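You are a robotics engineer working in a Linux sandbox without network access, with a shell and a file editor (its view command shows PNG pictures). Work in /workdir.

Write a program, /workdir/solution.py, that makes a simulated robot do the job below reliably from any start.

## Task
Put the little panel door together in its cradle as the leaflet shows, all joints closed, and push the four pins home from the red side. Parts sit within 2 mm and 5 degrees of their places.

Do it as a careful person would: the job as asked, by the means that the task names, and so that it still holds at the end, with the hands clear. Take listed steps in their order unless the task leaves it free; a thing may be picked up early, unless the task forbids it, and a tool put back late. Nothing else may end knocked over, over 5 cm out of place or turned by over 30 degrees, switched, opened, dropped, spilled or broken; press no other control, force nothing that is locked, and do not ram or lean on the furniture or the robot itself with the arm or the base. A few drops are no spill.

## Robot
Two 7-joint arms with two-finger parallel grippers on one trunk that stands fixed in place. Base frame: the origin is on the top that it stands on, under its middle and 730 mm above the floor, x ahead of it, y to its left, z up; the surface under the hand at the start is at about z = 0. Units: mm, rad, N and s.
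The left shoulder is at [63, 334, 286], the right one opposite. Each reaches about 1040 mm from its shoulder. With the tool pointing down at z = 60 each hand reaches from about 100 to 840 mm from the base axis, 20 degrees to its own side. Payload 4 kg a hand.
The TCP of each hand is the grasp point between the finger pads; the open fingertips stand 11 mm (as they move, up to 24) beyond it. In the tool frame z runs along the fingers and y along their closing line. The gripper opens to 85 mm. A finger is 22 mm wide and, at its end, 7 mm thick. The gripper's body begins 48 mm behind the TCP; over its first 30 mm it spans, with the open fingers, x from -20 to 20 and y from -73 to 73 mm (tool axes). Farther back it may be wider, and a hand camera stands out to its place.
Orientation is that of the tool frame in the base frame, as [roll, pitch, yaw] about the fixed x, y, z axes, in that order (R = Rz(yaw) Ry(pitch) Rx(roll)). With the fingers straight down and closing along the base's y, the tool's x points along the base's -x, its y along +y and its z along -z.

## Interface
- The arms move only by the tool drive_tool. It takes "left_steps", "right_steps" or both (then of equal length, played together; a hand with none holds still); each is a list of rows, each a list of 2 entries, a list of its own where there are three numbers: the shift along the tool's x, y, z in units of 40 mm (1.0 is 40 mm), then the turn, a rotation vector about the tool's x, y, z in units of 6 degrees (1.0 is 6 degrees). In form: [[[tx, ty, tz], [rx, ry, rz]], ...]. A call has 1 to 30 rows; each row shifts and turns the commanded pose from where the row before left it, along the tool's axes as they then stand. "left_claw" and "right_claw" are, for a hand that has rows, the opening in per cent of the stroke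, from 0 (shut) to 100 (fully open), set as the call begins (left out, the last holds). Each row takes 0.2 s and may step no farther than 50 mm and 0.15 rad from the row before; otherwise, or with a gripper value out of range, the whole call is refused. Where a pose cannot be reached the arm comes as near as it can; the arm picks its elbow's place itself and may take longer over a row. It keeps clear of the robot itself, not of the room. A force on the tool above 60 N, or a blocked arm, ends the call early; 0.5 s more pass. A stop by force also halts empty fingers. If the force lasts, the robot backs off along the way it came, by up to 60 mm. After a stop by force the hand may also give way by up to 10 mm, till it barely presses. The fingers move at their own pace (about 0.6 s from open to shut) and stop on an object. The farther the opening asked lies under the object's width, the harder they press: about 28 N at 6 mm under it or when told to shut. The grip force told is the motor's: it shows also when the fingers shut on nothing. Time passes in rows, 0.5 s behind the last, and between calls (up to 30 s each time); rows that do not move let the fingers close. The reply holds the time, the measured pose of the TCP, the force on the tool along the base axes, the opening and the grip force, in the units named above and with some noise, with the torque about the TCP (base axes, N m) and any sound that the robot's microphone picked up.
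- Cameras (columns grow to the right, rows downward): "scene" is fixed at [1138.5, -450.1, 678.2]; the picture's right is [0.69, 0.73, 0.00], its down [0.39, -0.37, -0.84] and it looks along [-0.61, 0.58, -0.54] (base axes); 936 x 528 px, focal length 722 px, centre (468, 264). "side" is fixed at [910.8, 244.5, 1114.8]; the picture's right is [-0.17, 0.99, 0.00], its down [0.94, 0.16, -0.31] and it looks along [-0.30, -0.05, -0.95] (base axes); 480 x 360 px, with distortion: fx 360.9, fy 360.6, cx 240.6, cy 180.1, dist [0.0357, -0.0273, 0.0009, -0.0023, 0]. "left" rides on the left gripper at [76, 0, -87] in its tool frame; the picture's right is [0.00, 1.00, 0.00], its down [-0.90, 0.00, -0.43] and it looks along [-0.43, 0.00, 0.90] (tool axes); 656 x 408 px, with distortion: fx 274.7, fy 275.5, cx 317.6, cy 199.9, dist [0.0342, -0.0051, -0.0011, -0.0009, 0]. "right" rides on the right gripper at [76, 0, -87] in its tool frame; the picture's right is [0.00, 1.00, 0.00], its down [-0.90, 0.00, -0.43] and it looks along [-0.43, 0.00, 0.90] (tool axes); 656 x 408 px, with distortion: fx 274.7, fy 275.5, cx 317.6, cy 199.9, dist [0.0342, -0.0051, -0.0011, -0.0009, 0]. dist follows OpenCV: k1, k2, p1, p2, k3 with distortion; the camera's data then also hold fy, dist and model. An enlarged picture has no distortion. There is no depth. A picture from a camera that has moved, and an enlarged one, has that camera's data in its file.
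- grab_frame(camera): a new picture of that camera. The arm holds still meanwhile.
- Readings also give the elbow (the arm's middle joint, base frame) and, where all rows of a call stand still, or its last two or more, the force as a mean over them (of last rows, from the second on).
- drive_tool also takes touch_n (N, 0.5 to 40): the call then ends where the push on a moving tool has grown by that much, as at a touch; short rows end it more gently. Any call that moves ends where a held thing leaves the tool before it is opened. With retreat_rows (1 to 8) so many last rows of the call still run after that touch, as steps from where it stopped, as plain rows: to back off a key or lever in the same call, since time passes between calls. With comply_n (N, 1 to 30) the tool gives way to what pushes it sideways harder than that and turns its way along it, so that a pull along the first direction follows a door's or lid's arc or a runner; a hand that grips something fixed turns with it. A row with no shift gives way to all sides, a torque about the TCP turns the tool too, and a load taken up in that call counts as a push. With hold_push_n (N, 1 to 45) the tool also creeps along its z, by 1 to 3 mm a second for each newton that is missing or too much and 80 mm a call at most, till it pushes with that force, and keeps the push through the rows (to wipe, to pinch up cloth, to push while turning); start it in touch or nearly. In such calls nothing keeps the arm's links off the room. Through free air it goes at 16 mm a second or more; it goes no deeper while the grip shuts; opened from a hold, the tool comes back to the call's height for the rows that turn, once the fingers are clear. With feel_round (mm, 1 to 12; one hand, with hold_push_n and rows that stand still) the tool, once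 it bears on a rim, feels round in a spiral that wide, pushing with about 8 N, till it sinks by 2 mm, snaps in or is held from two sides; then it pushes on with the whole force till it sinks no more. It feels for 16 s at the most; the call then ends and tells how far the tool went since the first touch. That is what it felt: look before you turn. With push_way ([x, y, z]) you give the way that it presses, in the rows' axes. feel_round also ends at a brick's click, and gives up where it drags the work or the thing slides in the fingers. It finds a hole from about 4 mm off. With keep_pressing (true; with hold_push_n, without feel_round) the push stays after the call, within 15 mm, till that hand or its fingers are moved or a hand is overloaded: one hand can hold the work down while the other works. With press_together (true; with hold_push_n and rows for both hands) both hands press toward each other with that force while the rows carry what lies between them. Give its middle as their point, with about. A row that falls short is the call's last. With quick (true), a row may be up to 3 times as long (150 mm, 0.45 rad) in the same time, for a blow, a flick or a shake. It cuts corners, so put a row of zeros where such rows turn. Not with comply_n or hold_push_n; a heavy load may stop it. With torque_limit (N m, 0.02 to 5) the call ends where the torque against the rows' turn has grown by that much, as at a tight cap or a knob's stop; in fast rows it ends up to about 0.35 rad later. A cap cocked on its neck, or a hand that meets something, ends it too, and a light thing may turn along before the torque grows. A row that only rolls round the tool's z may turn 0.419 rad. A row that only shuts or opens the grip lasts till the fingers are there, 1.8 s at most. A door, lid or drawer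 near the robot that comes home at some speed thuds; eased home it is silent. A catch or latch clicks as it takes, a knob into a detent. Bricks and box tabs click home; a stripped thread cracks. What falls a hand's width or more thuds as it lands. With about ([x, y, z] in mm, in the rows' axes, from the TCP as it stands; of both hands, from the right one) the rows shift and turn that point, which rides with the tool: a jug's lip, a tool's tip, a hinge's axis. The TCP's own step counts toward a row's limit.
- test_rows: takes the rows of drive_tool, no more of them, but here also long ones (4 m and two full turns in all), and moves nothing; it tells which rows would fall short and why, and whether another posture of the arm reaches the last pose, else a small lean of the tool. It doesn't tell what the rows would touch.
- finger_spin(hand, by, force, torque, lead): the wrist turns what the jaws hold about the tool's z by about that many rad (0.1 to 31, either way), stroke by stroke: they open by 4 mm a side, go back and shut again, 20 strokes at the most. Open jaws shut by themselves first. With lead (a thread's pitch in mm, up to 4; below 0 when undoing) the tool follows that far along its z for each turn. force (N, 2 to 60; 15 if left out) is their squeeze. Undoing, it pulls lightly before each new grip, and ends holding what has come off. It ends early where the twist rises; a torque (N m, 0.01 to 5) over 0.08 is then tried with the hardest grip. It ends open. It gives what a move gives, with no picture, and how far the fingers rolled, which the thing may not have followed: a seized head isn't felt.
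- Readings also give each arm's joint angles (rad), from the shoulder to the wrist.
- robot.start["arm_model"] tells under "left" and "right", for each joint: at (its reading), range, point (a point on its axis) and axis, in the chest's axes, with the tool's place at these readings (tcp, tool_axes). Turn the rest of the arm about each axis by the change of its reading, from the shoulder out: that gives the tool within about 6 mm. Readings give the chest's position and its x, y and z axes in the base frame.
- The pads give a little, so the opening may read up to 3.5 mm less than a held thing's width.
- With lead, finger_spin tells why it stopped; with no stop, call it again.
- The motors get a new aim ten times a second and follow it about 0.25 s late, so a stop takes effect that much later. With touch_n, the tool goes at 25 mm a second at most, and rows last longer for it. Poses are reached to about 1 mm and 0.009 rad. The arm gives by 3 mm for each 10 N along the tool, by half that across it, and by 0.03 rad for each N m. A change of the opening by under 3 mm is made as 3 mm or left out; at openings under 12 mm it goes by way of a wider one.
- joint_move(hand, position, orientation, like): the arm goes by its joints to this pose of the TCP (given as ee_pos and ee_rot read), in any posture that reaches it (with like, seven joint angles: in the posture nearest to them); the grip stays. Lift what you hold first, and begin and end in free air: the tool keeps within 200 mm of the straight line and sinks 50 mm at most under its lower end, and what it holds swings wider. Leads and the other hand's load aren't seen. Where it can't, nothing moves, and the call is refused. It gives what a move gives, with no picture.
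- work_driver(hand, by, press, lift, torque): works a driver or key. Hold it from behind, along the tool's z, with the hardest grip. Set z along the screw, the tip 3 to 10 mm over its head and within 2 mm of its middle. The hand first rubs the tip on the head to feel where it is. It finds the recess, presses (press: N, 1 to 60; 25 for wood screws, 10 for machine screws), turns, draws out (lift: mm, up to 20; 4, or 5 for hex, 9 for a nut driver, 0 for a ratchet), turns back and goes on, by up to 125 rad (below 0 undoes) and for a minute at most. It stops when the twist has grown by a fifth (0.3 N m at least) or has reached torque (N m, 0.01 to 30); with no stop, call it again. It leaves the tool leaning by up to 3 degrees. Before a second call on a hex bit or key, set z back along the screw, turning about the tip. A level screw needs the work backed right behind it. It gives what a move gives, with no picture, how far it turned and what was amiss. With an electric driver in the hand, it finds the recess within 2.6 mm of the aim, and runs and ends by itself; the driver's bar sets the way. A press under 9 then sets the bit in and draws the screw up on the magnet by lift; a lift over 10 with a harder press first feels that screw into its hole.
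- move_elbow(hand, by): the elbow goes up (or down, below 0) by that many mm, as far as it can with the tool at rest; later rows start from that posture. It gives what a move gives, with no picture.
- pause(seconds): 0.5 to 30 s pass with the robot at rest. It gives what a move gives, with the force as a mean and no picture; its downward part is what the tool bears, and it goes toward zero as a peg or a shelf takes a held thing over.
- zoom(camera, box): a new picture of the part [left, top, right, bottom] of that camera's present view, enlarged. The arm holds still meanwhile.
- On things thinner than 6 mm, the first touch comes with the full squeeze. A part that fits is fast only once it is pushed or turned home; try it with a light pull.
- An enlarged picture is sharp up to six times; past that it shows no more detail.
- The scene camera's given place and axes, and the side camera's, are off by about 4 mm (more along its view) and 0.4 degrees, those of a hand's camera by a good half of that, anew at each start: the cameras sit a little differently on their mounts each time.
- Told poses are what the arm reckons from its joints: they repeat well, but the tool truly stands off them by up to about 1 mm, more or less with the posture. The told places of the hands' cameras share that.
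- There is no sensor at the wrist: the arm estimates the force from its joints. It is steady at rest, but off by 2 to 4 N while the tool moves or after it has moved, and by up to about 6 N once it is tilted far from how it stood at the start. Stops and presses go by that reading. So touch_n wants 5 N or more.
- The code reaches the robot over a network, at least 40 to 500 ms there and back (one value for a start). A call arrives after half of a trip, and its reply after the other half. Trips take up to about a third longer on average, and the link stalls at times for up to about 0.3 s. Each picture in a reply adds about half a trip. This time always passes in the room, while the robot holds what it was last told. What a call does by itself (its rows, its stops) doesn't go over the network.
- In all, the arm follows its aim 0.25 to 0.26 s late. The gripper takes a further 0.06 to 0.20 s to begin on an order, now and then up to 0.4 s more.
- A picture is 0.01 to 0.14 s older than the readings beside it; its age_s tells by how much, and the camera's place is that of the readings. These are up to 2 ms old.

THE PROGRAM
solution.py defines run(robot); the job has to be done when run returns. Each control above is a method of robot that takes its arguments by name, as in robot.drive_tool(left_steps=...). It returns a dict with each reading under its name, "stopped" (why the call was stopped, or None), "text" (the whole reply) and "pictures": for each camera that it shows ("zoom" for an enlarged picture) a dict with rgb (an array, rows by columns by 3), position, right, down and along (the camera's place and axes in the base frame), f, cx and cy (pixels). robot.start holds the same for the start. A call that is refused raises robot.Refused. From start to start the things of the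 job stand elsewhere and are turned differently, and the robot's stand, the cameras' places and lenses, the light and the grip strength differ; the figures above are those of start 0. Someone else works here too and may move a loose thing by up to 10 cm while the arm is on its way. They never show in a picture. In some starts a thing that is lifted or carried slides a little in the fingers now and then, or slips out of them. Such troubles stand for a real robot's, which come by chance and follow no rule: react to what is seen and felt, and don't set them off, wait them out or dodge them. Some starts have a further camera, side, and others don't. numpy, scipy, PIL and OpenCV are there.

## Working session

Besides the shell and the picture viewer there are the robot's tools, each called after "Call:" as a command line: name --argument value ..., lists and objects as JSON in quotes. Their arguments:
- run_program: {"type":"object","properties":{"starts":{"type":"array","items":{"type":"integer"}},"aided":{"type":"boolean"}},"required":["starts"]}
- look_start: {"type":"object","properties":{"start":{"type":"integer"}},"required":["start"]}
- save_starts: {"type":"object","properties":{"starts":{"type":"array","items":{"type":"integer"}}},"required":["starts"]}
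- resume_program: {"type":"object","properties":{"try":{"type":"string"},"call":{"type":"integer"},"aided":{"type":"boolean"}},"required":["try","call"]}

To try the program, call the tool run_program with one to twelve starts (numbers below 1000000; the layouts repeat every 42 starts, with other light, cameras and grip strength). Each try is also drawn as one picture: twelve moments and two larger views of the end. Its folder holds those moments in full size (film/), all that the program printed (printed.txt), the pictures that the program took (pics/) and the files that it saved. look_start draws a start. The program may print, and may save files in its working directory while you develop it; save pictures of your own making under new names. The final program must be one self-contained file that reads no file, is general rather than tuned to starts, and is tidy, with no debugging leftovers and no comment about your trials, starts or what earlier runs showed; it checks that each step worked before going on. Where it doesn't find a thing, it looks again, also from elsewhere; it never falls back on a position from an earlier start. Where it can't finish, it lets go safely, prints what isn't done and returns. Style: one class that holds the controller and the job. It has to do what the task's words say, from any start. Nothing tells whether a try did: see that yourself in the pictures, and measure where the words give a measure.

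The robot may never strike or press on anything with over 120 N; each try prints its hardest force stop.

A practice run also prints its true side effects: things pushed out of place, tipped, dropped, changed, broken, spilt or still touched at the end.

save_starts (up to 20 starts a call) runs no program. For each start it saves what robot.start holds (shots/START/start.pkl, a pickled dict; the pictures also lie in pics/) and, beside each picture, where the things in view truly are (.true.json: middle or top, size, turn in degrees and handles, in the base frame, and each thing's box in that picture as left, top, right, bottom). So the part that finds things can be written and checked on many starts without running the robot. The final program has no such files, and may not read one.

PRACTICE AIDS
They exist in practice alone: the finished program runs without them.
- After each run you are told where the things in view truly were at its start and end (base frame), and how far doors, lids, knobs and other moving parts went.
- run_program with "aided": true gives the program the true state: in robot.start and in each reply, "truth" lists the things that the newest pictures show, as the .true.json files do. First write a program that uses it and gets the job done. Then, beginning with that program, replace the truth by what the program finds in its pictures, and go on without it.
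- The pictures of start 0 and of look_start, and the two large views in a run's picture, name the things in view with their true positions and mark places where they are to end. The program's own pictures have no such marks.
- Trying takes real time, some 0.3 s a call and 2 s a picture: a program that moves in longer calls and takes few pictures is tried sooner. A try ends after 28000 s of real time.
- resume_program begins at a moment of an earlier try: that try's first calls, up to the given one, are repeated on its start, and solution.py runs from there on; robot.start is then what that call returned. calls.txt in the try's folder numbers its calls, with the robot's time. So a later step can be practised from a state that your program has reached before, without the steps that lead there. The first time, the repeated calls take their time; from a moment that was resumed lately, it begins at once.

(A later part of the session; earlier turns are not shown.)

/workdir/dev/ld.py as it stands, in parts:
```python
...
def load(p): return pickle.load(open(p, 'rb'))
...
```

Call:
run_program --starts '[2,6,7,14,22,3,4,5,8,10]' --aided true

```text
start 2: the program ran to its end; ended at 1248 s after 665 calls; force stops 0; side effects: none; picture: runs/018_start2/film.png
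truly, at the start (base frame, mm): door cradle middle [454.0, 11.0, 32.0], turned -72.0 degrees; oak stile middle [312.0, -151.0, 27.0], turned 131.0 degrees; oak stile middle [259.0, -197.0, 27.0], turned 131.0 degrees; drawbore pin middle [192.0, -221.0, 16.0], turned 40.0 degrees; drawbore pin middle [164.0, -164.0, 16.0], turned 43.0 degrees; drawbore pin middle [161.0, -290.0, 16.0], turned -141.0 degrees; drawbore pin middle [333.0, -120.0, 16.0], turned -128.0 degrees; oak end rail middle [466.0, 345.0, 10.0], turned 28.0 degrees; oak centre rail middle [767.0, 304.0, 18.0], turned 28.0 degrees; oak end rail middle [623.0, 191.0, 18.0], turned -94.0 degrees; raised walnut panel middle [708.0, 140.0, 78.0], turned 49.0 degrees; raised walnut panel middle [690.0, 263.0, 78.0], turned 49.0 degrees; door leaflet middle [236.0, 230.0, 133.0], turned 43.0 degrees; rail and panel board middle [659.0, 236.0, 25.0], turned 49.0 degrees; stile and pin board middle [247.0, -206.0, 18.0], turned 41.0 degrees
truly, at the end (base frame, mm): door cradle middle [454.0, 11.0, 32.0], turned -72.0 degrees; oak stile middle [454.0, 11.0, 57.0], turned -72.0 degrees; oak stile middle [454.0, 12.0, 211.0], turned 108.0 degrees; drawbore pin middle [408.0, 120.0, 205.0], turned -73.0 degrees; drawbore pin middle [408.0, 119.0, 63.0], turned -76.0 degrees; drawbore pin middle [479.0, -103.0, 205.0], turned -74.0 degrees; drawbore pin middle [479.0, -104.0, 63.0], turned 122.0 degrees; oak end rail middle [489.0, -100.0, 134.0], turned 108.0 degrees; oak centre rail middle [454.0, 12.0, 134.0], turned -72.0 degrees; oak end rail middle [419.0, 123.0, 134.0], turned -72.0 degrees; raised walnut panel middle [471.0, -44.0, 134.0], turned -72.0 degrees; raised walnut panel middle [436.0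, 68.0, 134.0], turned -72.0 degrees
The door is assembled and pinned.

start 6: the program ran to its end; ended at 1048 s after 604 calls; force stops 0; side effects: none; picture: runs/018_start6/film.png
truly, at the start (base frame, mm): door cradle middle [600.0, 197.0, 32.0], turned 2.0 degrees; oak stile middle [564.0, -3.0, 27.0], turned 174.0 degrees; oak stile middle [557.0, -73.0, 27.0], turned 174.0 degrees; drawbore pin middle [490.0, -201.0, 16.0], turned -174.0 degrees; drawbore pin middle [608.0, -191.0, 16.0], turned -97.0 degrees; drawbore pin middle [413.0, -176.0, 16.0], turned -68.0 degrees; drawbore pin middle [571.0, -132.0, 16.0], turned -103.0 degrees; oak end rail middle [596.0, 520.0, 18.0], turned 179.0 degrees; oak centre rail middle [556.0, 660.0, 91.0], turned -80.0 degrees; oak end rail middle [493.0, 646.0, 18.0], turned -164.0 degrees; raised walnut panel middle [644.0, 582.0, 78.0], turned 100.0 degrees; raised walnut panel middle [536.0, 645.0, 78.0], turned 100.0 degrees; stile and pin board middle [555.0, -87.0, 18.0], turned 84.0 degrees; rail and panel board middle [539.0, 605.0, 25.0], turned 100.0 degrees; orange featherboard middle [316.0, -360.0, 7.0], turned -179.0 degrees; door leaflet middle [253.0, 213.0, 133.0], turned 91.0 degrees
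truly, at the end (base frame, mm): door cradle middle [600.0, 197.0, 32.0], turned 2.0 degrees; oak stile middle [600.0, 197.0, 57.0], turned -178.0 degrees; oak stile middle [600.0, 197.0, 211.0], turned -177.0 degrees; drawbore pin middle [718.0, 191.0, 63.0], turned 1.0 degrees; drawbore pin middle [718.0, 191.0, 205.0], turned 1.0 degrees; drawbore pin middle [484.0, 181.0, 63.0], turned 3.0 degrees; drawbore pin middle [483.0, 181.0, 205.0], turned 1.0 degrees; oak end rail middle [717.0, 202.0, 134.0], turned -177.0 degrees; oak centre rail middle [600.0, 197.0, 134.0], turned -177.0 degrees; oak end rail middle [483.0, 192.0, 134.0], turned 3.0 degrees; raised walnut panel middle [658.0, 200.0, 134.0], turned 3.0 degrees; raised walnut panel middle [541.0, 195.0, 134.0], turned -178.0 degrees; black star knob middle [415.0, -555.0, 14.0], turned -90.0 degrees; rail and panel board middle [539.0, 605.0, 25.0], turned 100.0 degrees; new featherboard middle [316.0, -455.0, 7.0], turned 176.0 degrees
The door is assembled and pinned.

start 7: the program ran to its end; ended at 1984 s after 845 calls; force stops 0; side effects: door pin1 on the floor; picture: runs/018_start7/film.png
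truly, at the start (base frame, mm): door cradle middle [596.0, 179.0, 32.0], turned -100.0 degrees; oak stile middle [601.0, -143.0, 27.0], turned 179.0 degrees; oak stile middle [550.0, -110.0, 27.0], turned 180.0 degrees; drawbore pin middle [692.0, -181.0, 16.0], turned 6.0 degrees; drawbore pin middle [505.0, -256.0, 26.0], turned 16.0 degrees; drawbore pin middle [688.0, -226.0, 16.0], turned 80.0 degrees; drawbore pin middle [617.0, -257.0, 26.0], turned 77.0 degrees; oak end rail middle [363.0, 391.0, 52.0], turned 96.0 degrees; oak centre rail middle [560.0, 624.0, 15.0], turned -92.0 degrees; oak end rail middle [405.0, 555.0, 18.0], turned 7.0 degrees; raised walnut panel middle [647.0, 447.0, 78.0], turned 88.0 degrees; raised walnut panel middle [555.0, 531.0, 78.0], turned 88.0 degrees; orange featherboard middle [316.0, -410.0, 7.0], turned -179.0 degrees; door leaflet middle [252.0, 209.0, 133.0], turned 93.0 degrees; stile and pin board middle [550.0, -125.0, 18.0], turned 90.0 degrees; new featherboard middle [316.0, -505.0, 7.0], turned 176.0 degrees
truly, at the end (base frame, mm): door cradle middle [600.0, 178.0, 32.0], turned -101.0 degrees; oak stile middle [600.0, 179.0, 57.0], turned 79.0 degrees; oak stile middle [600.0, 179.0, 211.0], turned 79.0 degrees; drawbore pin middle [566.0, 67.0, 205.0], turned -67.0 degrees; drawbore pin middle [670.0, 1280.0, -722.0], turned 162.0 degrees; drawbore pin middle [612.0, 296.0, 63.0], turned -100.0 degrees; drawbore pin middle [565.0, 66.0, 63.0], turned -104.0 degrees; oak end rail middle [577.0, 64.0, 134.0], turned 79.0 degrees; oak centre rail middle [600.0, 179.0, 134.0], turned 79.0 degrees; oak end rail middle [623.0, 294.0, 134.0], turned -101.0 degrees; raised walnut panel middle [588.0, 122.0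, 134.0], turned -101.0 degrees; raised walnut panel middle [611.0, 237.0, 134.0], turned -101.0 degrees; black star knob middle [415.0, -605.0, 14.0], turned -90.0 degrees; new featherboard middle [316.0, -505.0, 7.0], turned 176.0 degrees; rail and panel board middle [549.0, 492.0, 25.0], turned 88.0 degrees
Stopped: the first upper pin does not go in. Not done: first upper pin

start 14: the program did not end by itself; ended at 769 s after 332 calls; force stops 0; side effects: none; picture: runs/018_start14/film.png
truly, at the start (base frame, mm): door cradle middle [510.0, 280.0, 32.0], turned 90.0 degrees; oak stile middle [602.0, 107.0, 9.0], turned 178.0 degrees; oak stile middle [568.0, -21.0, 27.0], turned 178.0 degrees; drawbore pin middle [643.0, -63.0, 16.0], turned -88.0 degrees; drawbore pin middle [438.0, -151.0, 16.0], turned 115.0 degrees; drawbore pin middle [632.0, -144.0, 16.0], turned 82.0 degrees; drawbore pin middle [717.0, 18.0, 16.0], turned -105.0 degrees; oak end rail middle [713.0, 577.0, 18.0], turned -156.0 degrees; oak centre rail middle [426.0, 552.0, 32.0], turned -40.0 degrees; oak end rail middle [349.0, 641.0, 14.0], turned 105.0 degrees; raised walnut panel middle [655.0, 621.0, 78.0], turned 99.0 degrees; raised walnut panel middle [549.0, 686.0, 78.0], turned 99.0 degrees; door leaflet middle [260.0, 246.0, 133.0], turned 91.0 degrees; rail and panel board middle [550.0, 646.0, 25.0], turned 99.0 degrees; stile and pin board middle [567.0, -36.0, 18.0], turned 88.0 degrees; orange featherboard middle [316.0, -310.0, 7.0], turned -179.0 degrees
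truly, at the end (base frame, mm): door cradle middle [510.0, 280.0, 32.0], turned 90.0 degrees; oak stile middle [510.0, 279.0, 57.0], turned -90.0 degrees; oak stile middle [568.0, -21.0, 27.0], turned 178.0 degrees; drawbore pin middle [643.0, -63.0, 16.0], turned -88.0 degrees; drawbore pin middle [438.0, -151.0, 16.0], turned 115.0 degrees; drawbore pin middle [632.0, -144.0, 16.0], turned 82.0 degrees; drawbore pin middle [717.0, 18.0, 16.0], turned -105.0 degrees; oak end rail middle [667.0, 597.0, 18.0], turned -150.0 degrees; oak centre rail middle [510.0, 279.0, 134.0], turned -90.0 degrees; oak end rail middle [304.0, 635.0, 14.0], turned 106.0 degrees; raised walnut panel middle [605.0, 635.0, 78.0], turned 103.0 degrees; raised walnut panel middle [495.0, 692.0, 78.0], turned 103.0 degrees; orange featherboard middle [316.0, -310.0, 7.0], turned -179.0 degrees; new featherboard middle [316.0, -405.0, 7.0], turned 176.0 degrees; black star knob middle [415.0, -505.0, 14.0], turned -90.0 degrees; stile and pin board middle [567.0, -36.0, 18.0], turned 88.0 degrees

start 22: the program ran to its end; ended at 1469 s after 597 calls; force stops 0; side effects: none; picture: runs/018_start22/film.png
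truly, at the start (base frame, mm): door cradle middle [495.0, 9.0, 32.0], turned -39.0 degrees; oak stile middle [286.0, -129.0, 27.0], turned 135.0 degrees; oak stile middle [237.0, -179.0, 27.0], turned 135.0 degrees; drawbore pin middle [156.0, -279.0, 16.0], turned -102.0 degrees; drawbore pin middle [323.0, -32.0, 8.0], turned 54.0 degrees; drawbore pin middle [271.0, -277.0, 16.0], turned -169.0 degrees; drawbore pin middle [42.0, -231.0, 8.0], turned -144.0 degrees; oak end rail middle [764.0, 171.0, 18.0], turned -171.0 degrees; oak centre rail middle [708.0, 217.0, 42.0], turned -39.0 degrees; oak end rail middle [644.0, 170.0, 27.0], turned -94.0 degrees; raised walnut panel middle [679.0, 118.0, 78.0], turned 41.0 degrees; raised walnut panel middle [676.0, 242.0, 78.0], turned 41.0 degrees; stile and pin board middle [227.0, -190.0, 18.0], turned 45.0 degrees
truly, at the end (base frame, mm): door cradle middle [495.0, 9.0, 32.0], turned -39.0 degrees; oak stile middle [495.0, 8.0, 57.0], turned 141.0 degrees; oak stile middle [237.0, -179.0, 27.0], turned 135.0 degrees; drawbore pin middle [156.0, -279.0, 16.0], turned -102.0 degrees; drawbore pin middle [323.0, -32.0, 8.0], turned 54.0 degrees; drawbore pin middle [271.0, -277.0, 16.0], turned -169.0 degrees; drawbore pin middle [42.0, -231.0, 8.0], turned -144.0 degrees; oak end rail middle [405.0, 82.0, 134.0], turned 141.0 degrees; oak centre rail middle [495.0, 8.0, 134.0], turned -40.0 degrees; oak end rail middle [530.0, 176.0, 27.0], turned 25.0 degrees; raised walnut panel middle [679.0, 118.0, 78.0], turned 41.0 degrees; raised walnut panel middle [677.0, 242.0, 78.0], turned 41.0 degrees
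Stopped: the second end rail does not go in. Not done: second end rail, first panel, second panel, top stile, first lower pin, second lower pin, first upper pin, second upper pin

start 3: the program ran to its end; ended at 1000 s after 612 calls; force stops 0; side effects: none; picture: runs/018_start3/film.png
truly, at the start (base frame, mm): door cradle middle [510.0, 180.0, 32.0], turned 90.0 degrees; oak stile middle [536.0, -76.0, 27.0], turned -178.0 degrees; oak stile middle [539.0, -146.0, 27.0], turned -178.0 degrees; drawbore pin middle [545.0, -105.0, 16.0], turned -76.0 degrees; drawbore pin middle [613.0, -189.0, 17.0], turned 76.0 degrees; drawbore pin middle [652.0, -178.0, 16.0], turned -9.0 degrees; drawbore pin middle [466.0, -260.0, 17.0], turned 93.0 degrees; oak end rail middle [402.0, 383.0, 18.0], turned 167.0 degrees; oak centre rail middle [486.0, 605.0, 18.0], turned 29.0 degrees; oak end rail middle [369.0, 528.0, 14.0], turned -5.0 degrees; raised walnut panel middle [648.0, 441.0, 78.0], turned 91.0 degrees; raised walnut panel middle [551.0, 519.0, 78.0], turned 91.0 degrees; door leaflet middle [261.0, 194.0, 133.0], turned 91.0 degrees; rail and panel board middle [547.0, 479.0, 25.0], turned 91.0 degrees; stile and pin board middle [539.0, -161.0, 18.0], turned 92.0 degrees
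truly, at the end (base frame, mm): door cradle middle [510.0, 180.0, 32.0], turned 90.0 degrees; oak stile middle [510.0, 180.0, 57.0], turned -90.0 degrees; oak stile middle [510.0, 180.0, 211.0], turned 90.0 degrees; drawbore pin middle [522.0, 64.0, 63.0], turned 90.0 degrees; drawbore pin middle [522.0, 297.0, 63.0], turned -85.0 degrees; drawbore pin middle [521.0, 63.0, 205.0], turned -76.0 degrees; drawbore pin middle [521.0, 297.0, 205.0], turned 91.0 degrees; oak end rail middle [510.0, 297.0, 134.0], turned -90.0 degrees; oak centre rail middle [510.0, 180.0, 134.0], turned 90.0 degrees; oak end rail middle [510.0, 63.0, 134.0], turned 90.0 degrees; raised walnut panel middle [510.0, 238.0, 134.0], turned 90.0 degrees; raised walnut panel middle [510.0, 121.0, 134.0], turned 90.0 degrees; black star knob middle [415.0, -605.0, 14.0], turned -90.0 degrees; new featherboard middle [316.0, -505.0, 7.0], turned 176.0 degrees; rail and panel board middle [547.0, 479.0, 25.0], turned 91.0 degrees
The door is assembled and pinned.

start 4: the program ran to its end; ended at 1277 s after 619 calls; force stops 0; side effects: none; picture: runs/018_start4/film.png
truly, at the start (base frame, mm): door cradle middle [594.0, 182.0, 32.0], turned -110.0 degrees; oak stile middle [550.0, -40.0, 27.0], turned 180.0 degrees; oak stile middle [550.0, -110.0, 27.0], turned 180.0 degrees; drawbore pin middle [637.0, -147.0, 16.0], turned -148.0 degrees; drawbore pin middle [591.0, -11.0, 16.0], turned -79.0 degrees; drawbore pin middle [422.0, 0.0, 16.0], turned -42.0 degrees; drawbore pin middle [605.0, -294.0, 8.0], turned 61.0 degrees; oak end rail middle [496.0, 550.0, 18.0], turned 179.0 degrees; oak centre rail middle [611.0, 578.0, 18.0], turned 171.0 degrees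; oak end rail middle [405.0, 598.0, 18.0], turned 165.0 degrees; raised walnut panel middle [655.0, 455.0, 78.0], turned 92.0 degrees; raised walnut panel middle [558.0, 533.0, 78.0], turned 92.0 degrees; door leaflet middle [253.0, 267.0, 133.0], turned 89.0 degrees; stile and pin board middle [550.0, -125.0, 18.0], turned 90.0 degrees; rail and panel board middle [554.0, 493.0, 25.0], turned 92.0 degrees
truly, at the end (base frame, mm): door cradle middle [595.0, 182.0, 32.0], turned -110.0 degrees; oak stile middle [595.0, 181.0, 57.0], turned 70.0 degrees; oak stile middle [595.0, 181.0, 211.0], turned -110.0 degrees; drawbore pin middle [625.0, 295.0, 63.0], turned -110.0 degrees; drawbore pin middle [544.0, 76.0, 63.0], turned -110.0 degrees; drawbore pin middle [544.0, 76.0, 205.0], turned -110.0 degrees; drawbore pin middle [626.0, 295.0, 205.0], turned -109.0 degrees; oak end rail middle [555.0, 72.0, 134.0], turned 70.0 degrees; oak centre rail middle [595.0, 181.0, 134.0], turned 70.0 degrees; oak end rail middle [636.0, 291.0, 134.0], turned -110.0 degrees; raised walnut panel middle [575.0, 127.0, 134.0], turned -110.0 degrees; raised walnut panel middle [615.0, 236.0, 134.0], turned -110.0 degrees; black star knob middle [415.0, -605.0, 14.0], turned -90.0 degrees; new featherboard middle [316.0, -505.0, 7.0], turned 176.0 degrees; rail and panel board middle [554.0, 493.0, 25.0], turned 92.0 degrees
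The door is assembled and pinned.

start 5: the program ran to its end; ended at 1204 s after 536 calls; force stops 0; side effects: none; picture: runs/018_start5/film.png
truly, at the start (base frame, mm): door cradle middle [460.0, 130.0, 32.0], turned 90.0 degrees; oak stile middle [469.0, -76.0, 27.0], turned -12.0 degrees; oak stile middle [500.0, -160.0, 27.0], turned 180.0 degrees; drawbore pin middle [547.0, -204.0, 16.0], turned 11.0 degrees; drawbore pin middle [384.0, -203.0, 16.0], turned -7.0 degrees; drawbore pin middle [662.0, -118.0, 26.0], turned 70.0 degrees; drawbore pin middle [487.0, -210.0, 17.0], turned -56.0 degrees; oak end rail middle [449.0, 651.0, 9.0], turned -29.0 degrees; oak centre rail middle [665.0, 402.0, 15.0], turned 180.0 degrees; oak end rail middle [354.0, 552.0, 18.0], turned -27.0 degrees; raised walnut panel middle [600.0, 395.0, 78.0], turned 90.0 degrees; raised walnut panel middle [505.0, 475.0, 78.0], turned 90.0 degrees; stile and pin board middle [500.0, -175.0, 18.0], turned 90.0 degrees; orange featherboard middle [266.0, -460.0, 7.0], turned -179.0 degrees; rail and panel board middle [500.0, 435.0, 25.0], turned 90.0 degrees; new featherboard middle [266.0, -555.0, 7.0], turned 176.0 degrees
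truly, at the end (base frame, mm): door cradle middle [460.0, 130.0, 32.0], turned 90.0 degrees; oak stile middle [460.0, 130.0, 57.0], turned -90.0 degrees; oak stile middle [500.0, -160.0, 27.0], turned 180.0 degrees; drawbore pin middle [547.0, -204.0, 16.0], turned 11.0 degrees; drawbore pin middle [384.0, -203.0, 16.0], turned -7.0 degrees; drawbore pin middle [662.0, -118.0, 26.0], turned 70.0 degrees; drawbore pin middle [487.0, -210.0, 17.0], turned -56.0 degrees; oak end rail middle [460.0, 13.0, 134.0], turned 90.0 degrees; oak centre rail middle [664.0, 402.0, 15.0], turned 180.0 degrees; oak end rail middle [460.0, 247.0, 134.0], turned -90.0 degrees; raised walnut panel middle [599.0, 395.0, 78.0], turned 90.0 degrees; raised walnut panel middle [504.0, 475.0, 78.0], turned 90.0 degrees; black star knob middle [365.0, -655.0, 14.0], turned -90.0 degrees; new featherboard middle [266.0, -555.0, 7.0], turned 176.0 degrees; rail and panel board middle [499.0, 435.0, 25.0], turned 90.0 degrees
Stopped: the centre rail does not go in. Not done: centre rail, first panel, second panel, top stile, first lower pin, second lower pin, first upper pin, second upper pin

start 8: the program ran to its end; ended at 1031 s after 469 calls; force stops 0; side effects: none; picture: runs/018_start8/film.png
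truly, at the start (base frame, mm): door cradle middle [523.0, 98.0, 32.0], turned -81.0 degrees; oak stile middle [287.0, -17.0, 27.0], turned -46.0 degrees; oak stile middle [311.0, -113.0, 27.0], turned 135.0 degrees; drawbore pin middle [370.0, -216.0, 16.0], turned -121.0 degrees; drawbore pin middle [106.0, -89.0, 12.0], turned -144.0 degrees; drawbore pin middle [392.0, -131.0, 16.0], turned 128.0 degrees; drawbore pin middle [323.0, -302.0, 16.0], turned -39.0 degrees; oak end rail middle [848.0, 346.0, 18.0], turned 168.0 degrees; oak centre rail middle [699.0, 219.0, 18.0], turned -71.0 degrees; oak end rail middle [611.0, 360.0, 18.0], turned 126.0 degrees; raised walnut panel middle [799.0, 200.0, 78.0], turned 51.0 degrees; raised walnut panel middle [777.0, 322.0, 78.0], turned 51.0 degrees; door leaflet middle [326.0, 319.0, 133.0], turned 48.0 degrees; stile and pin board middle [301.0, -124.0, 18.0], turned 45.0 degrees
truly, at the end (base frame, mm): door cradle middle [582.0, 159.0, 32.0], turned -48.0 degrees; oak stile middle [620.0, 277.0, 45.0], turned -99.0 degrees; oak stile middle [311.0, -113.0, 27.0], turned 135.0 degrees; drawbore pin middle [370.0, -216.0, 16.0], turned -121.0 degrees; drawbore pin middle [106.0, -89.0, 12.0], turned -144.0 degrees; drawbore pin middle [392.0, -131.0, 16.0], turned 128.0 degrees; drawbore pin middle [323.0, -302.0, 16.0], turned -39.0 degrees; oak end rail middle [888.0, 369.0, 18.0], turned 176.0 degrees; oak centre rail middle [542.0, 298.0, 53.0], turned -105.0 degrees; oak end rail middle [561.0, 398.0, 32.0], turned -94.0 degrees; raised walnut panel middle [858.0, 218.0, 78.0], turned 58.0 degrees; raised walnut panel middle [821.0, 337.0, 78.0], turned 58.0 degrees; door leaflet middle [314.0, 326.0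, 133.0], turned 51.0 degrees
Stopped: cannot find the first end rail. Not done: first end rail, first panel, second panel, top stile, first lower pin, second lower pin, first upper pin, second upper pin

start 10: the program ran to its end; ended at 2067 s after 942 calls; force stops 0; side effects: none; picture: runs/018_start10/film.png
truly, at the start (base frame, mm): door cradle middle [535.0, 181.0, 32.0], turned 48.0 degrees; oak stile middle [554.0, -40.0, 27.0], turned 178.0 degrees; oak stile middle [552.0, -110.0, 27.0], turned 178.0 degrees; drawbore pin middle [560.0, -250.0, 17.0], turned 9.0 degrees; drawbore pin middle [411.0, -155.0, 16.0], turned -148.0 degrees; drawbore pin middle [674.0, -75.0, 17.0], turned 105.0 degrees; drawbore pin middle [588.0, -166.0, 16.0], turned 87.0 degrees; oak end rail middle [712.0, 491.0, 18.0], turned -175.0 degrees; oak centre rail middle [556.0, 399.0, 18.0], turned -64.0 degrees; oak end rail middle [431.0, 537.0, 18.0], turned 175.0 degrees; raised walnut panel middle [666.0, 440.0, 78.0], turned 86.0 degrees; raised walnut panel middle [577.0, 527.0, 78.0], turned 86.0 degrees; door leaflet middle [261.0, 235.0, 133.0], turned 92.0 degrees; rail and panel board middle [569.0, 487.0, 25.0], turned 86.0 degrees; stile and pin board middle [552.0, -125.0, 18.0], turned 88.0 degrees
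truly, at the end (base frame, mm): door cradle middle [535.0, 181.0, 32.0], turned 48.0 degrees; oak stile middle [559.0, -42.0, 18.0], turned -174.0 degrees; oak stile middle [535.0, 182.0, 57.0], turned 48.0 degrees; drawbore pin middle [560.0, -250.0, 17.0], turned 9.0 degrees; drawbore pin middle [411.0, -155.0, 16.0], turned -148.0 degrees; drawbore pin middle [674.0, -75.0, 17.0], turned 105.0 degrees; drawbore pin middle [588.0, -166.0, 17.0], turned 87.0 degrees; oak end rail middle [613.0, 269.0, 134.0], turned -133.0 degrees; oak centre rail middle [535.0, 182.0, 134.0], turned -132.0 degrees; oak end rail middle [457.0, 94.0, 134.0], turned 48.0 degrees; raised walnut panel middle [604.0, 430.0, 36.0], turned -37.0 degrees; raised walnut panel middle [496.0, 139.0, 134.0], turned 48.0 degrees; black star knob middle [415.0, -605.0, 14.0], turned -90.0 degrees; new featherboard middle [316.0, -505.0, 7.0], turned 176.0 degrees
Stopped: the second panel does not go in. Not done: second panel, top stile, first lower pin, second lower pin, first upper pin, second upper pin
```

```bash
cd /workdir; tail -8 runs/018_start14/printed.txt | cut -c1-200; for s in 14 8; do echo "== $s"; grep -E "PLAN|FAILED|DRAG|SLIP|RETRY|PRESS|search|found|gone|STOPPED|door found|END|TRUTH-OFF|REFUSED" runs/018_start$s/log.txt | awk '$1>60' | cut -c1-190 | sed -E 's/st\[.*//' | head -40; done
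```

```text
== 14
67 found panel [549.1 686.3 77.5] 0.68 515.95 0.79
67 found panel [654.6 621.3 77.6] 0.67 517.86 0.85
67 found end rail [348.3 641.1 14.0] 0.76 506.23 0.86
71 found centre rail [425.5 553.3 31.6] 0.77 449.85 0.89
75 found centre rail [712.9 577.7 18.3] 0.81 347.92 0.81
81 PLAN bottom stile ((left None [1.9 3.1 0.0] 36 [-0.0 -0.0 -1.0] [-0.0 -0.7 -0.7]) (right bottom stile [7.9 0.0 0.3] 18 [-0.0 0.7 -0.7] [-0.0 0.0 -1.0])) 0.80 190.10
128 PLAN centre rail ((left centre rail [0.5 2.3 1.3] 36.00 [-0.3 -0.6 -0.7] [0.5 0.0 -0.9])) 0.80 274.50
161 search left [348.0 640.9 0.0] Counter({'rail': 2})
162 TRUTH-OFF oak end rail [713.0 577.0 18.0] -156.00 90 378.30
162 TRUTH-OFF oak end rail [348.0 641.0 14.0] 105.00 95 413.51
173 found end rail [347.9 641.0 14.4] 0.84 610.03 0.80
177 search left [355.9 811.9 -0.4] Counter({'rail': 1})
183 search left [550.8 611.9 -0.3] Counter({'rail': 1})
189 search left [365.8 402.8 -0.2] Counter({'rail': 1})
196 search left [545.8 816.5 -0.4] Counter({'rail': 1})
203 search left [555.7 407.4 -0.2] Counter({'rail': 1})
209 search left [740.7 616.5 -0.3] Counter({'rail': 1})
214 found centre rail [712.6 577.6 18.0] 0.83 428.94 0.87
220 PLAN first end rail () -1.50 472.80
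220 DRAG end rail [70.0 0.0 0.0] inf
220 DRAG end rail [65.8 23.9 0.0] inf
220 DRAG end rail [53.6 45.0 0.0] inf
220 DRAG end rail [65.8 -23.9 0.0] inf
220 DRAG end rail [94.0 34.2 0.0] inf
220 DRAG end rail [76.6 64.3 0.0] inf
220 DRAG end rail [50.0 86.6 0.0] inf
220 DRAG end rail [100.0 0.0 0.0] inf
220 DRAG end rail [76.6 -64.3 0.0] inf
220 DRAG end rail [94.0 -34.2 0.0] inf
220 DRAG end rail [53.6 -45.0 0.0] inf
220 DRAG end rail [35.0 60.6 0.0] inf
220 search left [348.1 641.1 0.0] Counter({'rail': 2})
221 TRUTH-OFF oak end rail [667.0 597.0 18.0] -150.00 90 372.58
221 TRUTH-OFF oak end rail [304.0 635.0 14.0] 106.00 95 427.61
221 TRUTH-OFF raised walnut panel [605.0 635.0 78.0] 103.00 1 51.49
221 TRUTH-OFF raised walnut panel [495.0 692.0 78.0] 103.00 1 54.43
231 found end rail [303.7 635.5 15.2] 0.83 564.76 0.78
235 search left [355.9 811.9 -0.4] Counter({'rail': 1})
241 search left [550.8 611.9 -0.3] Counter({'rail': 1})
247 gone panel [549.1 686.3 77.5]
== 8
68 found centre rail [699.5 218.7 19.5] 0.80 524.91 0.73
75 PLAN bottom stile ((left bottom stile [1.8 0.0 2.8] 18 [0.0 0.0 -1.0] [-0.0 -0.0 -1.0])) 0.80 163.80
102 RETRY bottom stile
119 PLAN centre rail ((right centre rail [0.7 1.3 0.0] 36.00 [0.5 0.2 -0.9] [0.9 0.1 -0.5])) 0.80 221.50
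134 REFUSED joint_move it found no way there; nothing moved
153 PLAN first end rail ((left second end rail [0.3 1.5 0.4] 36.00 [-0.2 -0.2 -1.0] [1.0 0.2 -0.2])) 0.80 273.80
186 search left [849.9 345.1 0.0] Counter({'rail': 1})
187 TRUTH-OFF door cradle [582.0 159.0 32.0] -48.00 0 83.87
187 TRUTH-OFF oak stile [587.0 283.0 54.0] -100.00 66 194.71
187 TRUTH-OFF oak end rail [849.0 347.0 18.0] 168.00 90 425.27
187 TRUTH-OFF oak centre rail [516.0 311.0 82.0] -106.00 70 219.07
187 TRUTH-OFF oak end rail [539.0 410.0 58.0] -96.00 63 321.12
195 found end rail [849.7 345.9 18.7] 0.85 362.66 0.65
205 PLAN first end rail () -1.50 381.30
205 DRAG end rail [65.8 23.9 0.0] inf
205 DRAG end rail [70.0 0.0 0.0] inf
205 DRAG end rail [94.0 34.2 0.0] inf
205 DRAG end rail [100.0 0.0 0.0] inf
205 DRAG end rail [76.6 64.3 0.0] inf
205 DRAG end rail [94.0 -34.2 0.0] inf
205 DRAG end rail [53.6 45.0 0.0] inf
205 DRAG end rail [76.6 -64.3 0.0] inf
205 DRAG end rail [37.6 13.7 0.0] inf
205 DRAG end rail [50.0 86.6 0.0] inf
205 DRAG end rail [65.8 -23.9 0.0] inf
205 DRAG end rail [40.0 0.0 0.0] inf
205 search left [852.3 344.8 0.0] Counter({'rail': 1})
212 found end rail [849.6 346.0 18.9] 0.82 364.11 0.66
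222 PLAN first end rail () -1.50 423.50
222 DRAG end rail [65.8 23.9 0.0] inf
222 DRAG end rail [70.0 0.0 0.0] inf
222 DRAG end rail [94.0 34.2 0.0] inf
222 DRAG end rail [100.0 0.0 0.0] inf
222 DRAG end rail [76.6 64.3 0.0] inf
222 DRAG end rail [94.0 -34.2 0.0] inf
222 DRAG end rail [53.6 45.0 0.0] inf
222 DRAG end rail [76.6 -64.3 0.0] inf
222 DRAG end rail [37.6 13.7 0.0] inf
222 DRAG end rail [50.0 86.6 0.0] inf
222 DRAG end rail [65.8 -23.9 0.0] inf
```

```bash
cd /workdir && sed -n '184,189p' runs/018_start8/calls.txt | cut -c1-330; awk '$1>=180 && $1<=187' runs/018_start8/log.txt | cut -c1-250; echo; sed -n '218,223p' runs/018_start14/calls.txt | cut -c1-330; tail -3 runs/018_start14/log.txt | cut -c1-200; cat runs/018_start14/printed.txt | tail -5; ls runs/018_start14 | grep -v -E "pkl|jpg"
```

```text
184 336.4 s zoom
185 336.5 s zoom
186 342.7 s joint_move
187 344.2 s joint_move
188 344.3 s zoom
189 346.8 s joint_move
180     advance False 6.72 [0.1 2.5 1.5] 36.00
182   door [0.1 -0.0 -0.1][-0.1 0.0 -0.2] (0.81 308.04) False
182   scene [-0.1 0.3 -0.1][0.1 -0.1 0.2] 0.78 379.16
182   part [0.4 0.1 0.6][-0.0 0.6 -0.0] ((0.75 71.22) (0.80 89.12))
182   misfit -7 0.31
186   door [0.1 0.4 -0.0][0.1 0.0 -0.0] (0.81 476.71) False
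186   scene [-0.1 -0.2 0.0][-0.1 -0.1 0.1] 0.79 626.90
186   part [-0.0 0.1 -0.2][0.1 -0.1 -0.1] ((0.86 83.27) (0.80 103.58))
186 RESULT second end rail 0.83 0.16 ([-0.2 -0.2] [0.3 0.1]) st[0,0,57]/0 ra[0,-1,134]/0 ra[116,0,134]/0
186 CHECKPOINT first end rail 336.20
186 search left [849.9 345.1 0.0] Counter({'rail': 1})
187 TRUTH-OFF door cradle [582.0 159.0 32.0] -48.00 0 83.87
187 TRUTH-OFF oak stile [587.0 283.0 54.0] -100.00 66 194.71
187 TRUTH-OFF oak end rail [849.0 347.0 18.0] 168.00 90 425.27
187 TRUTH-OFF oak centre rail [516.0 311.0 82.0] -106.00 70 219.07
187 TRUTH-OFF oak end rail [539.0 410.0 58.0] -96.00 63 321.12

218 471.3 s joint_move
219 472.8 s joint_move
220 473.1 s zoom
221 482.7 s joint_move
222 482.9 s zoom
223 484.8 s joint_move
312 search right [565.7 -1.7 0.0] Counter({'panel': 2, 'rail': 1})
318 search left [755.6 2.9 0.0] Counter({'panel': 2, 'rail': 1})
324 search right [380.7 -210.9 0.2] Counter({'panel': 2, 'rail': 1})
calls.txt
film
film.png
log.txt
pics
printed.txt
solution.py
```

View /workdir/runs/018_start8/film.png

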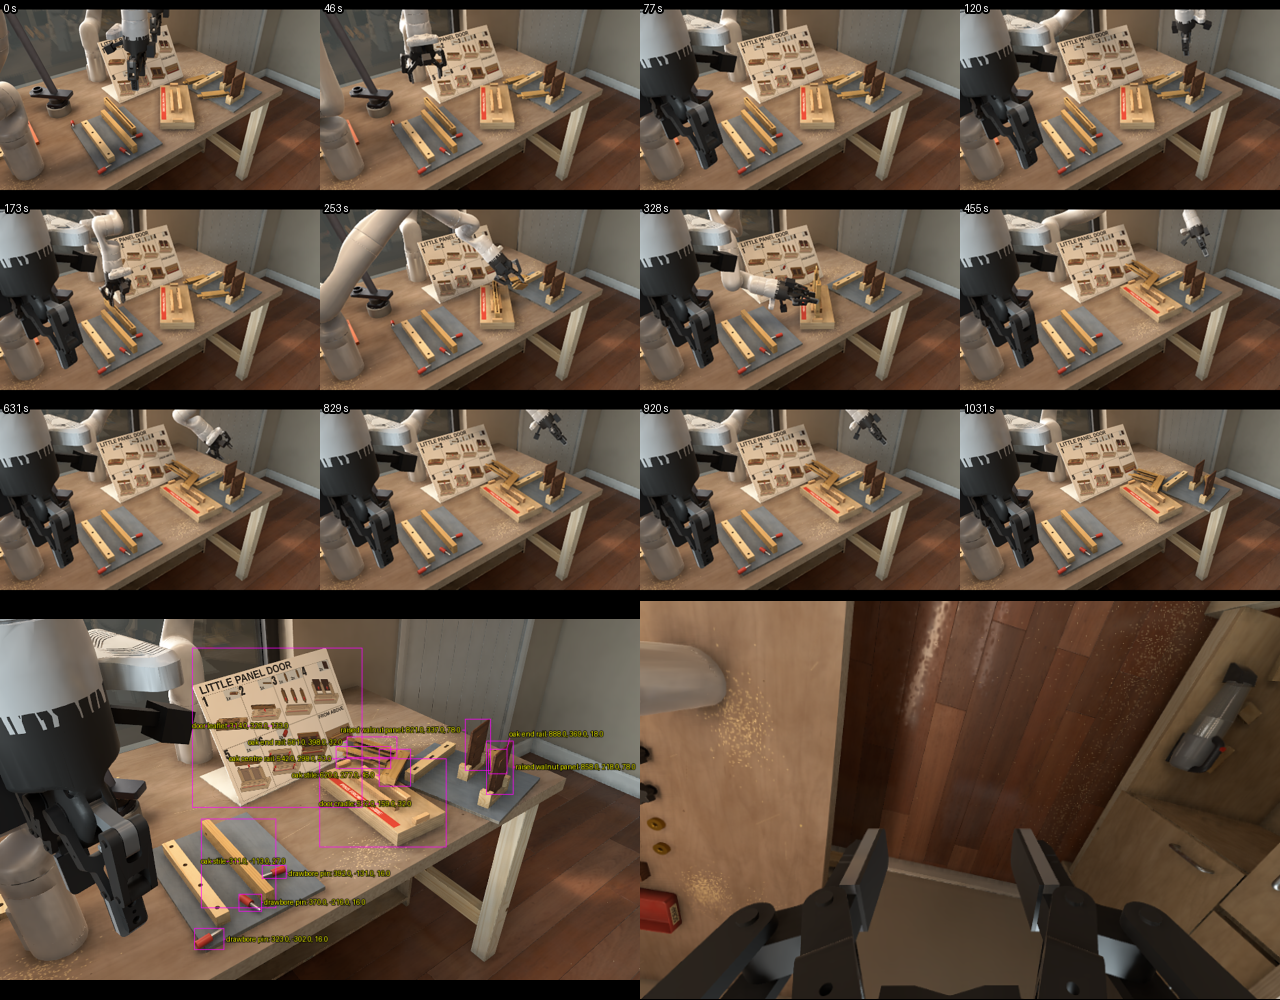

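View /workdir/runs/018_start14/film.png

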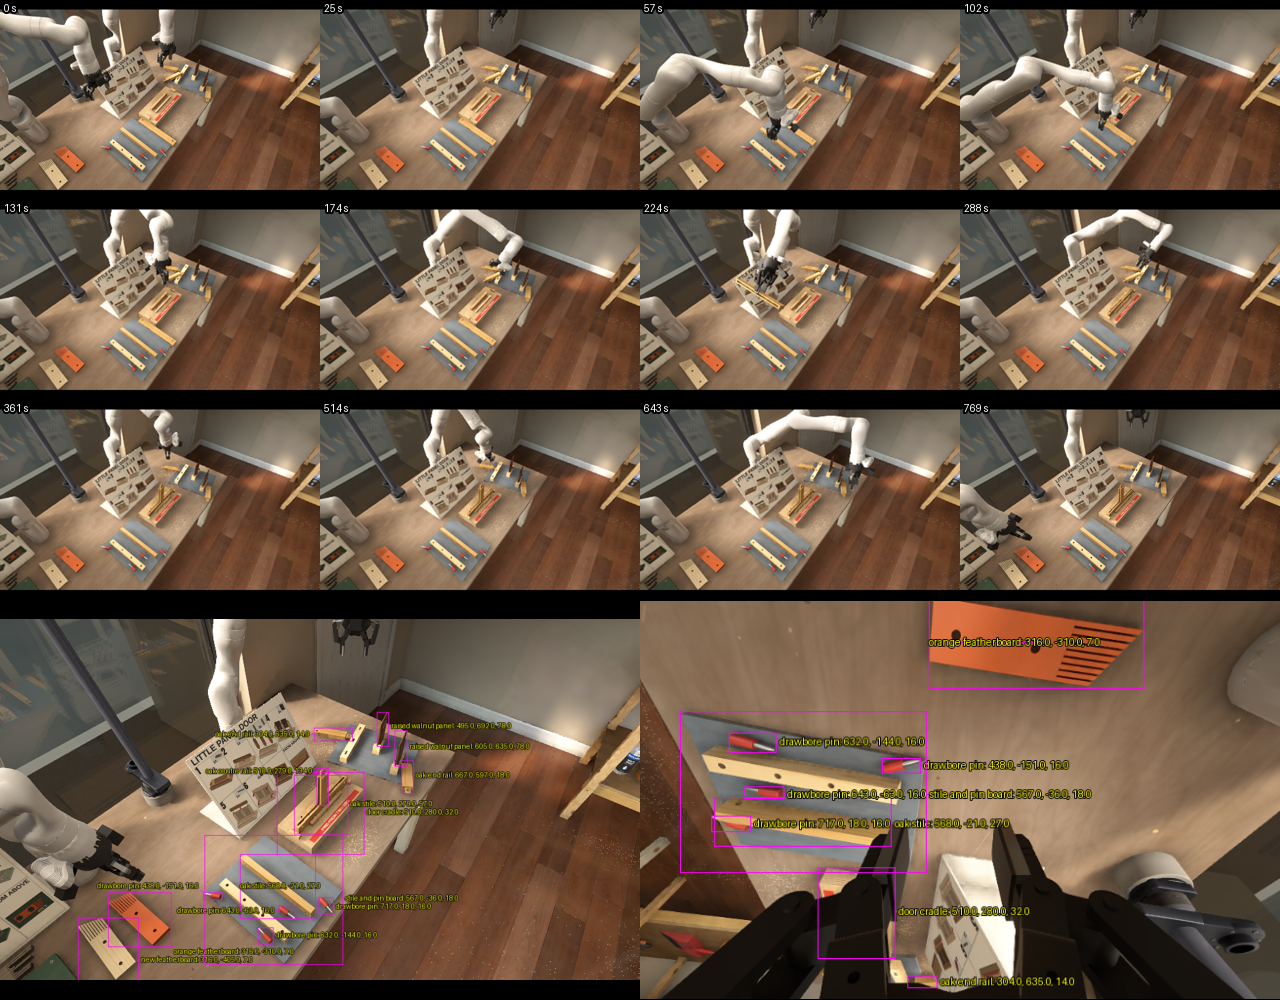

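```bash
cd /workdir && ls runs/018_start14/pics | sed -n '1,400p' | grep -E "^(21[5-9]|22[0-4])"; python3 - <<'EOF'
import json,glob
for f in sorted(glob.glob('/workdir/runs/018_start14/pics/*.json')):
    n=f.split('/')[-1]
    if 'true' not in n and 214<=int(n[:3])<=226:
        d=json.load(open(f)); print(n,{k:d[k] for k in d if k in('position','along')})
EOF
tail -4 runs/018_start14/calls.txt
```

```text
216_zoom.json
216_zoom.png
218_zoom.json
218_zoom.png
220_zoom.json
220_zoom.png
222_zoom.json
222_zoom.png
224_zoom.json
224_zoom.png
216_zoom.json {'position': [230.8, 883.7, 322.4], 'along': [0.396, -0.4257, -0.8136]}
218_zoom.json {'position': [354.5, 669.4, 323.1], 'along': [-0.2324, 0.4108, -0.8816]}
220_zoom.json {'position': [673.3, 684.4, 323.2], 'along': [-0.3712, -0.2105, -0.9044]}
222_zoom.json {'position': [425.6, 683.9, 322.7], 'along': [0.3954, -0.4249, -0.8143]}
224_zoom.json {'position': [549.6, 470.1, 323.0], 'along': [-0.2354, 0.4088, -0.8817]}
329 759.2 s joint_move
330 759.4 s zoom
331 769.0 s joint_move
332 769.2 s zoom
```

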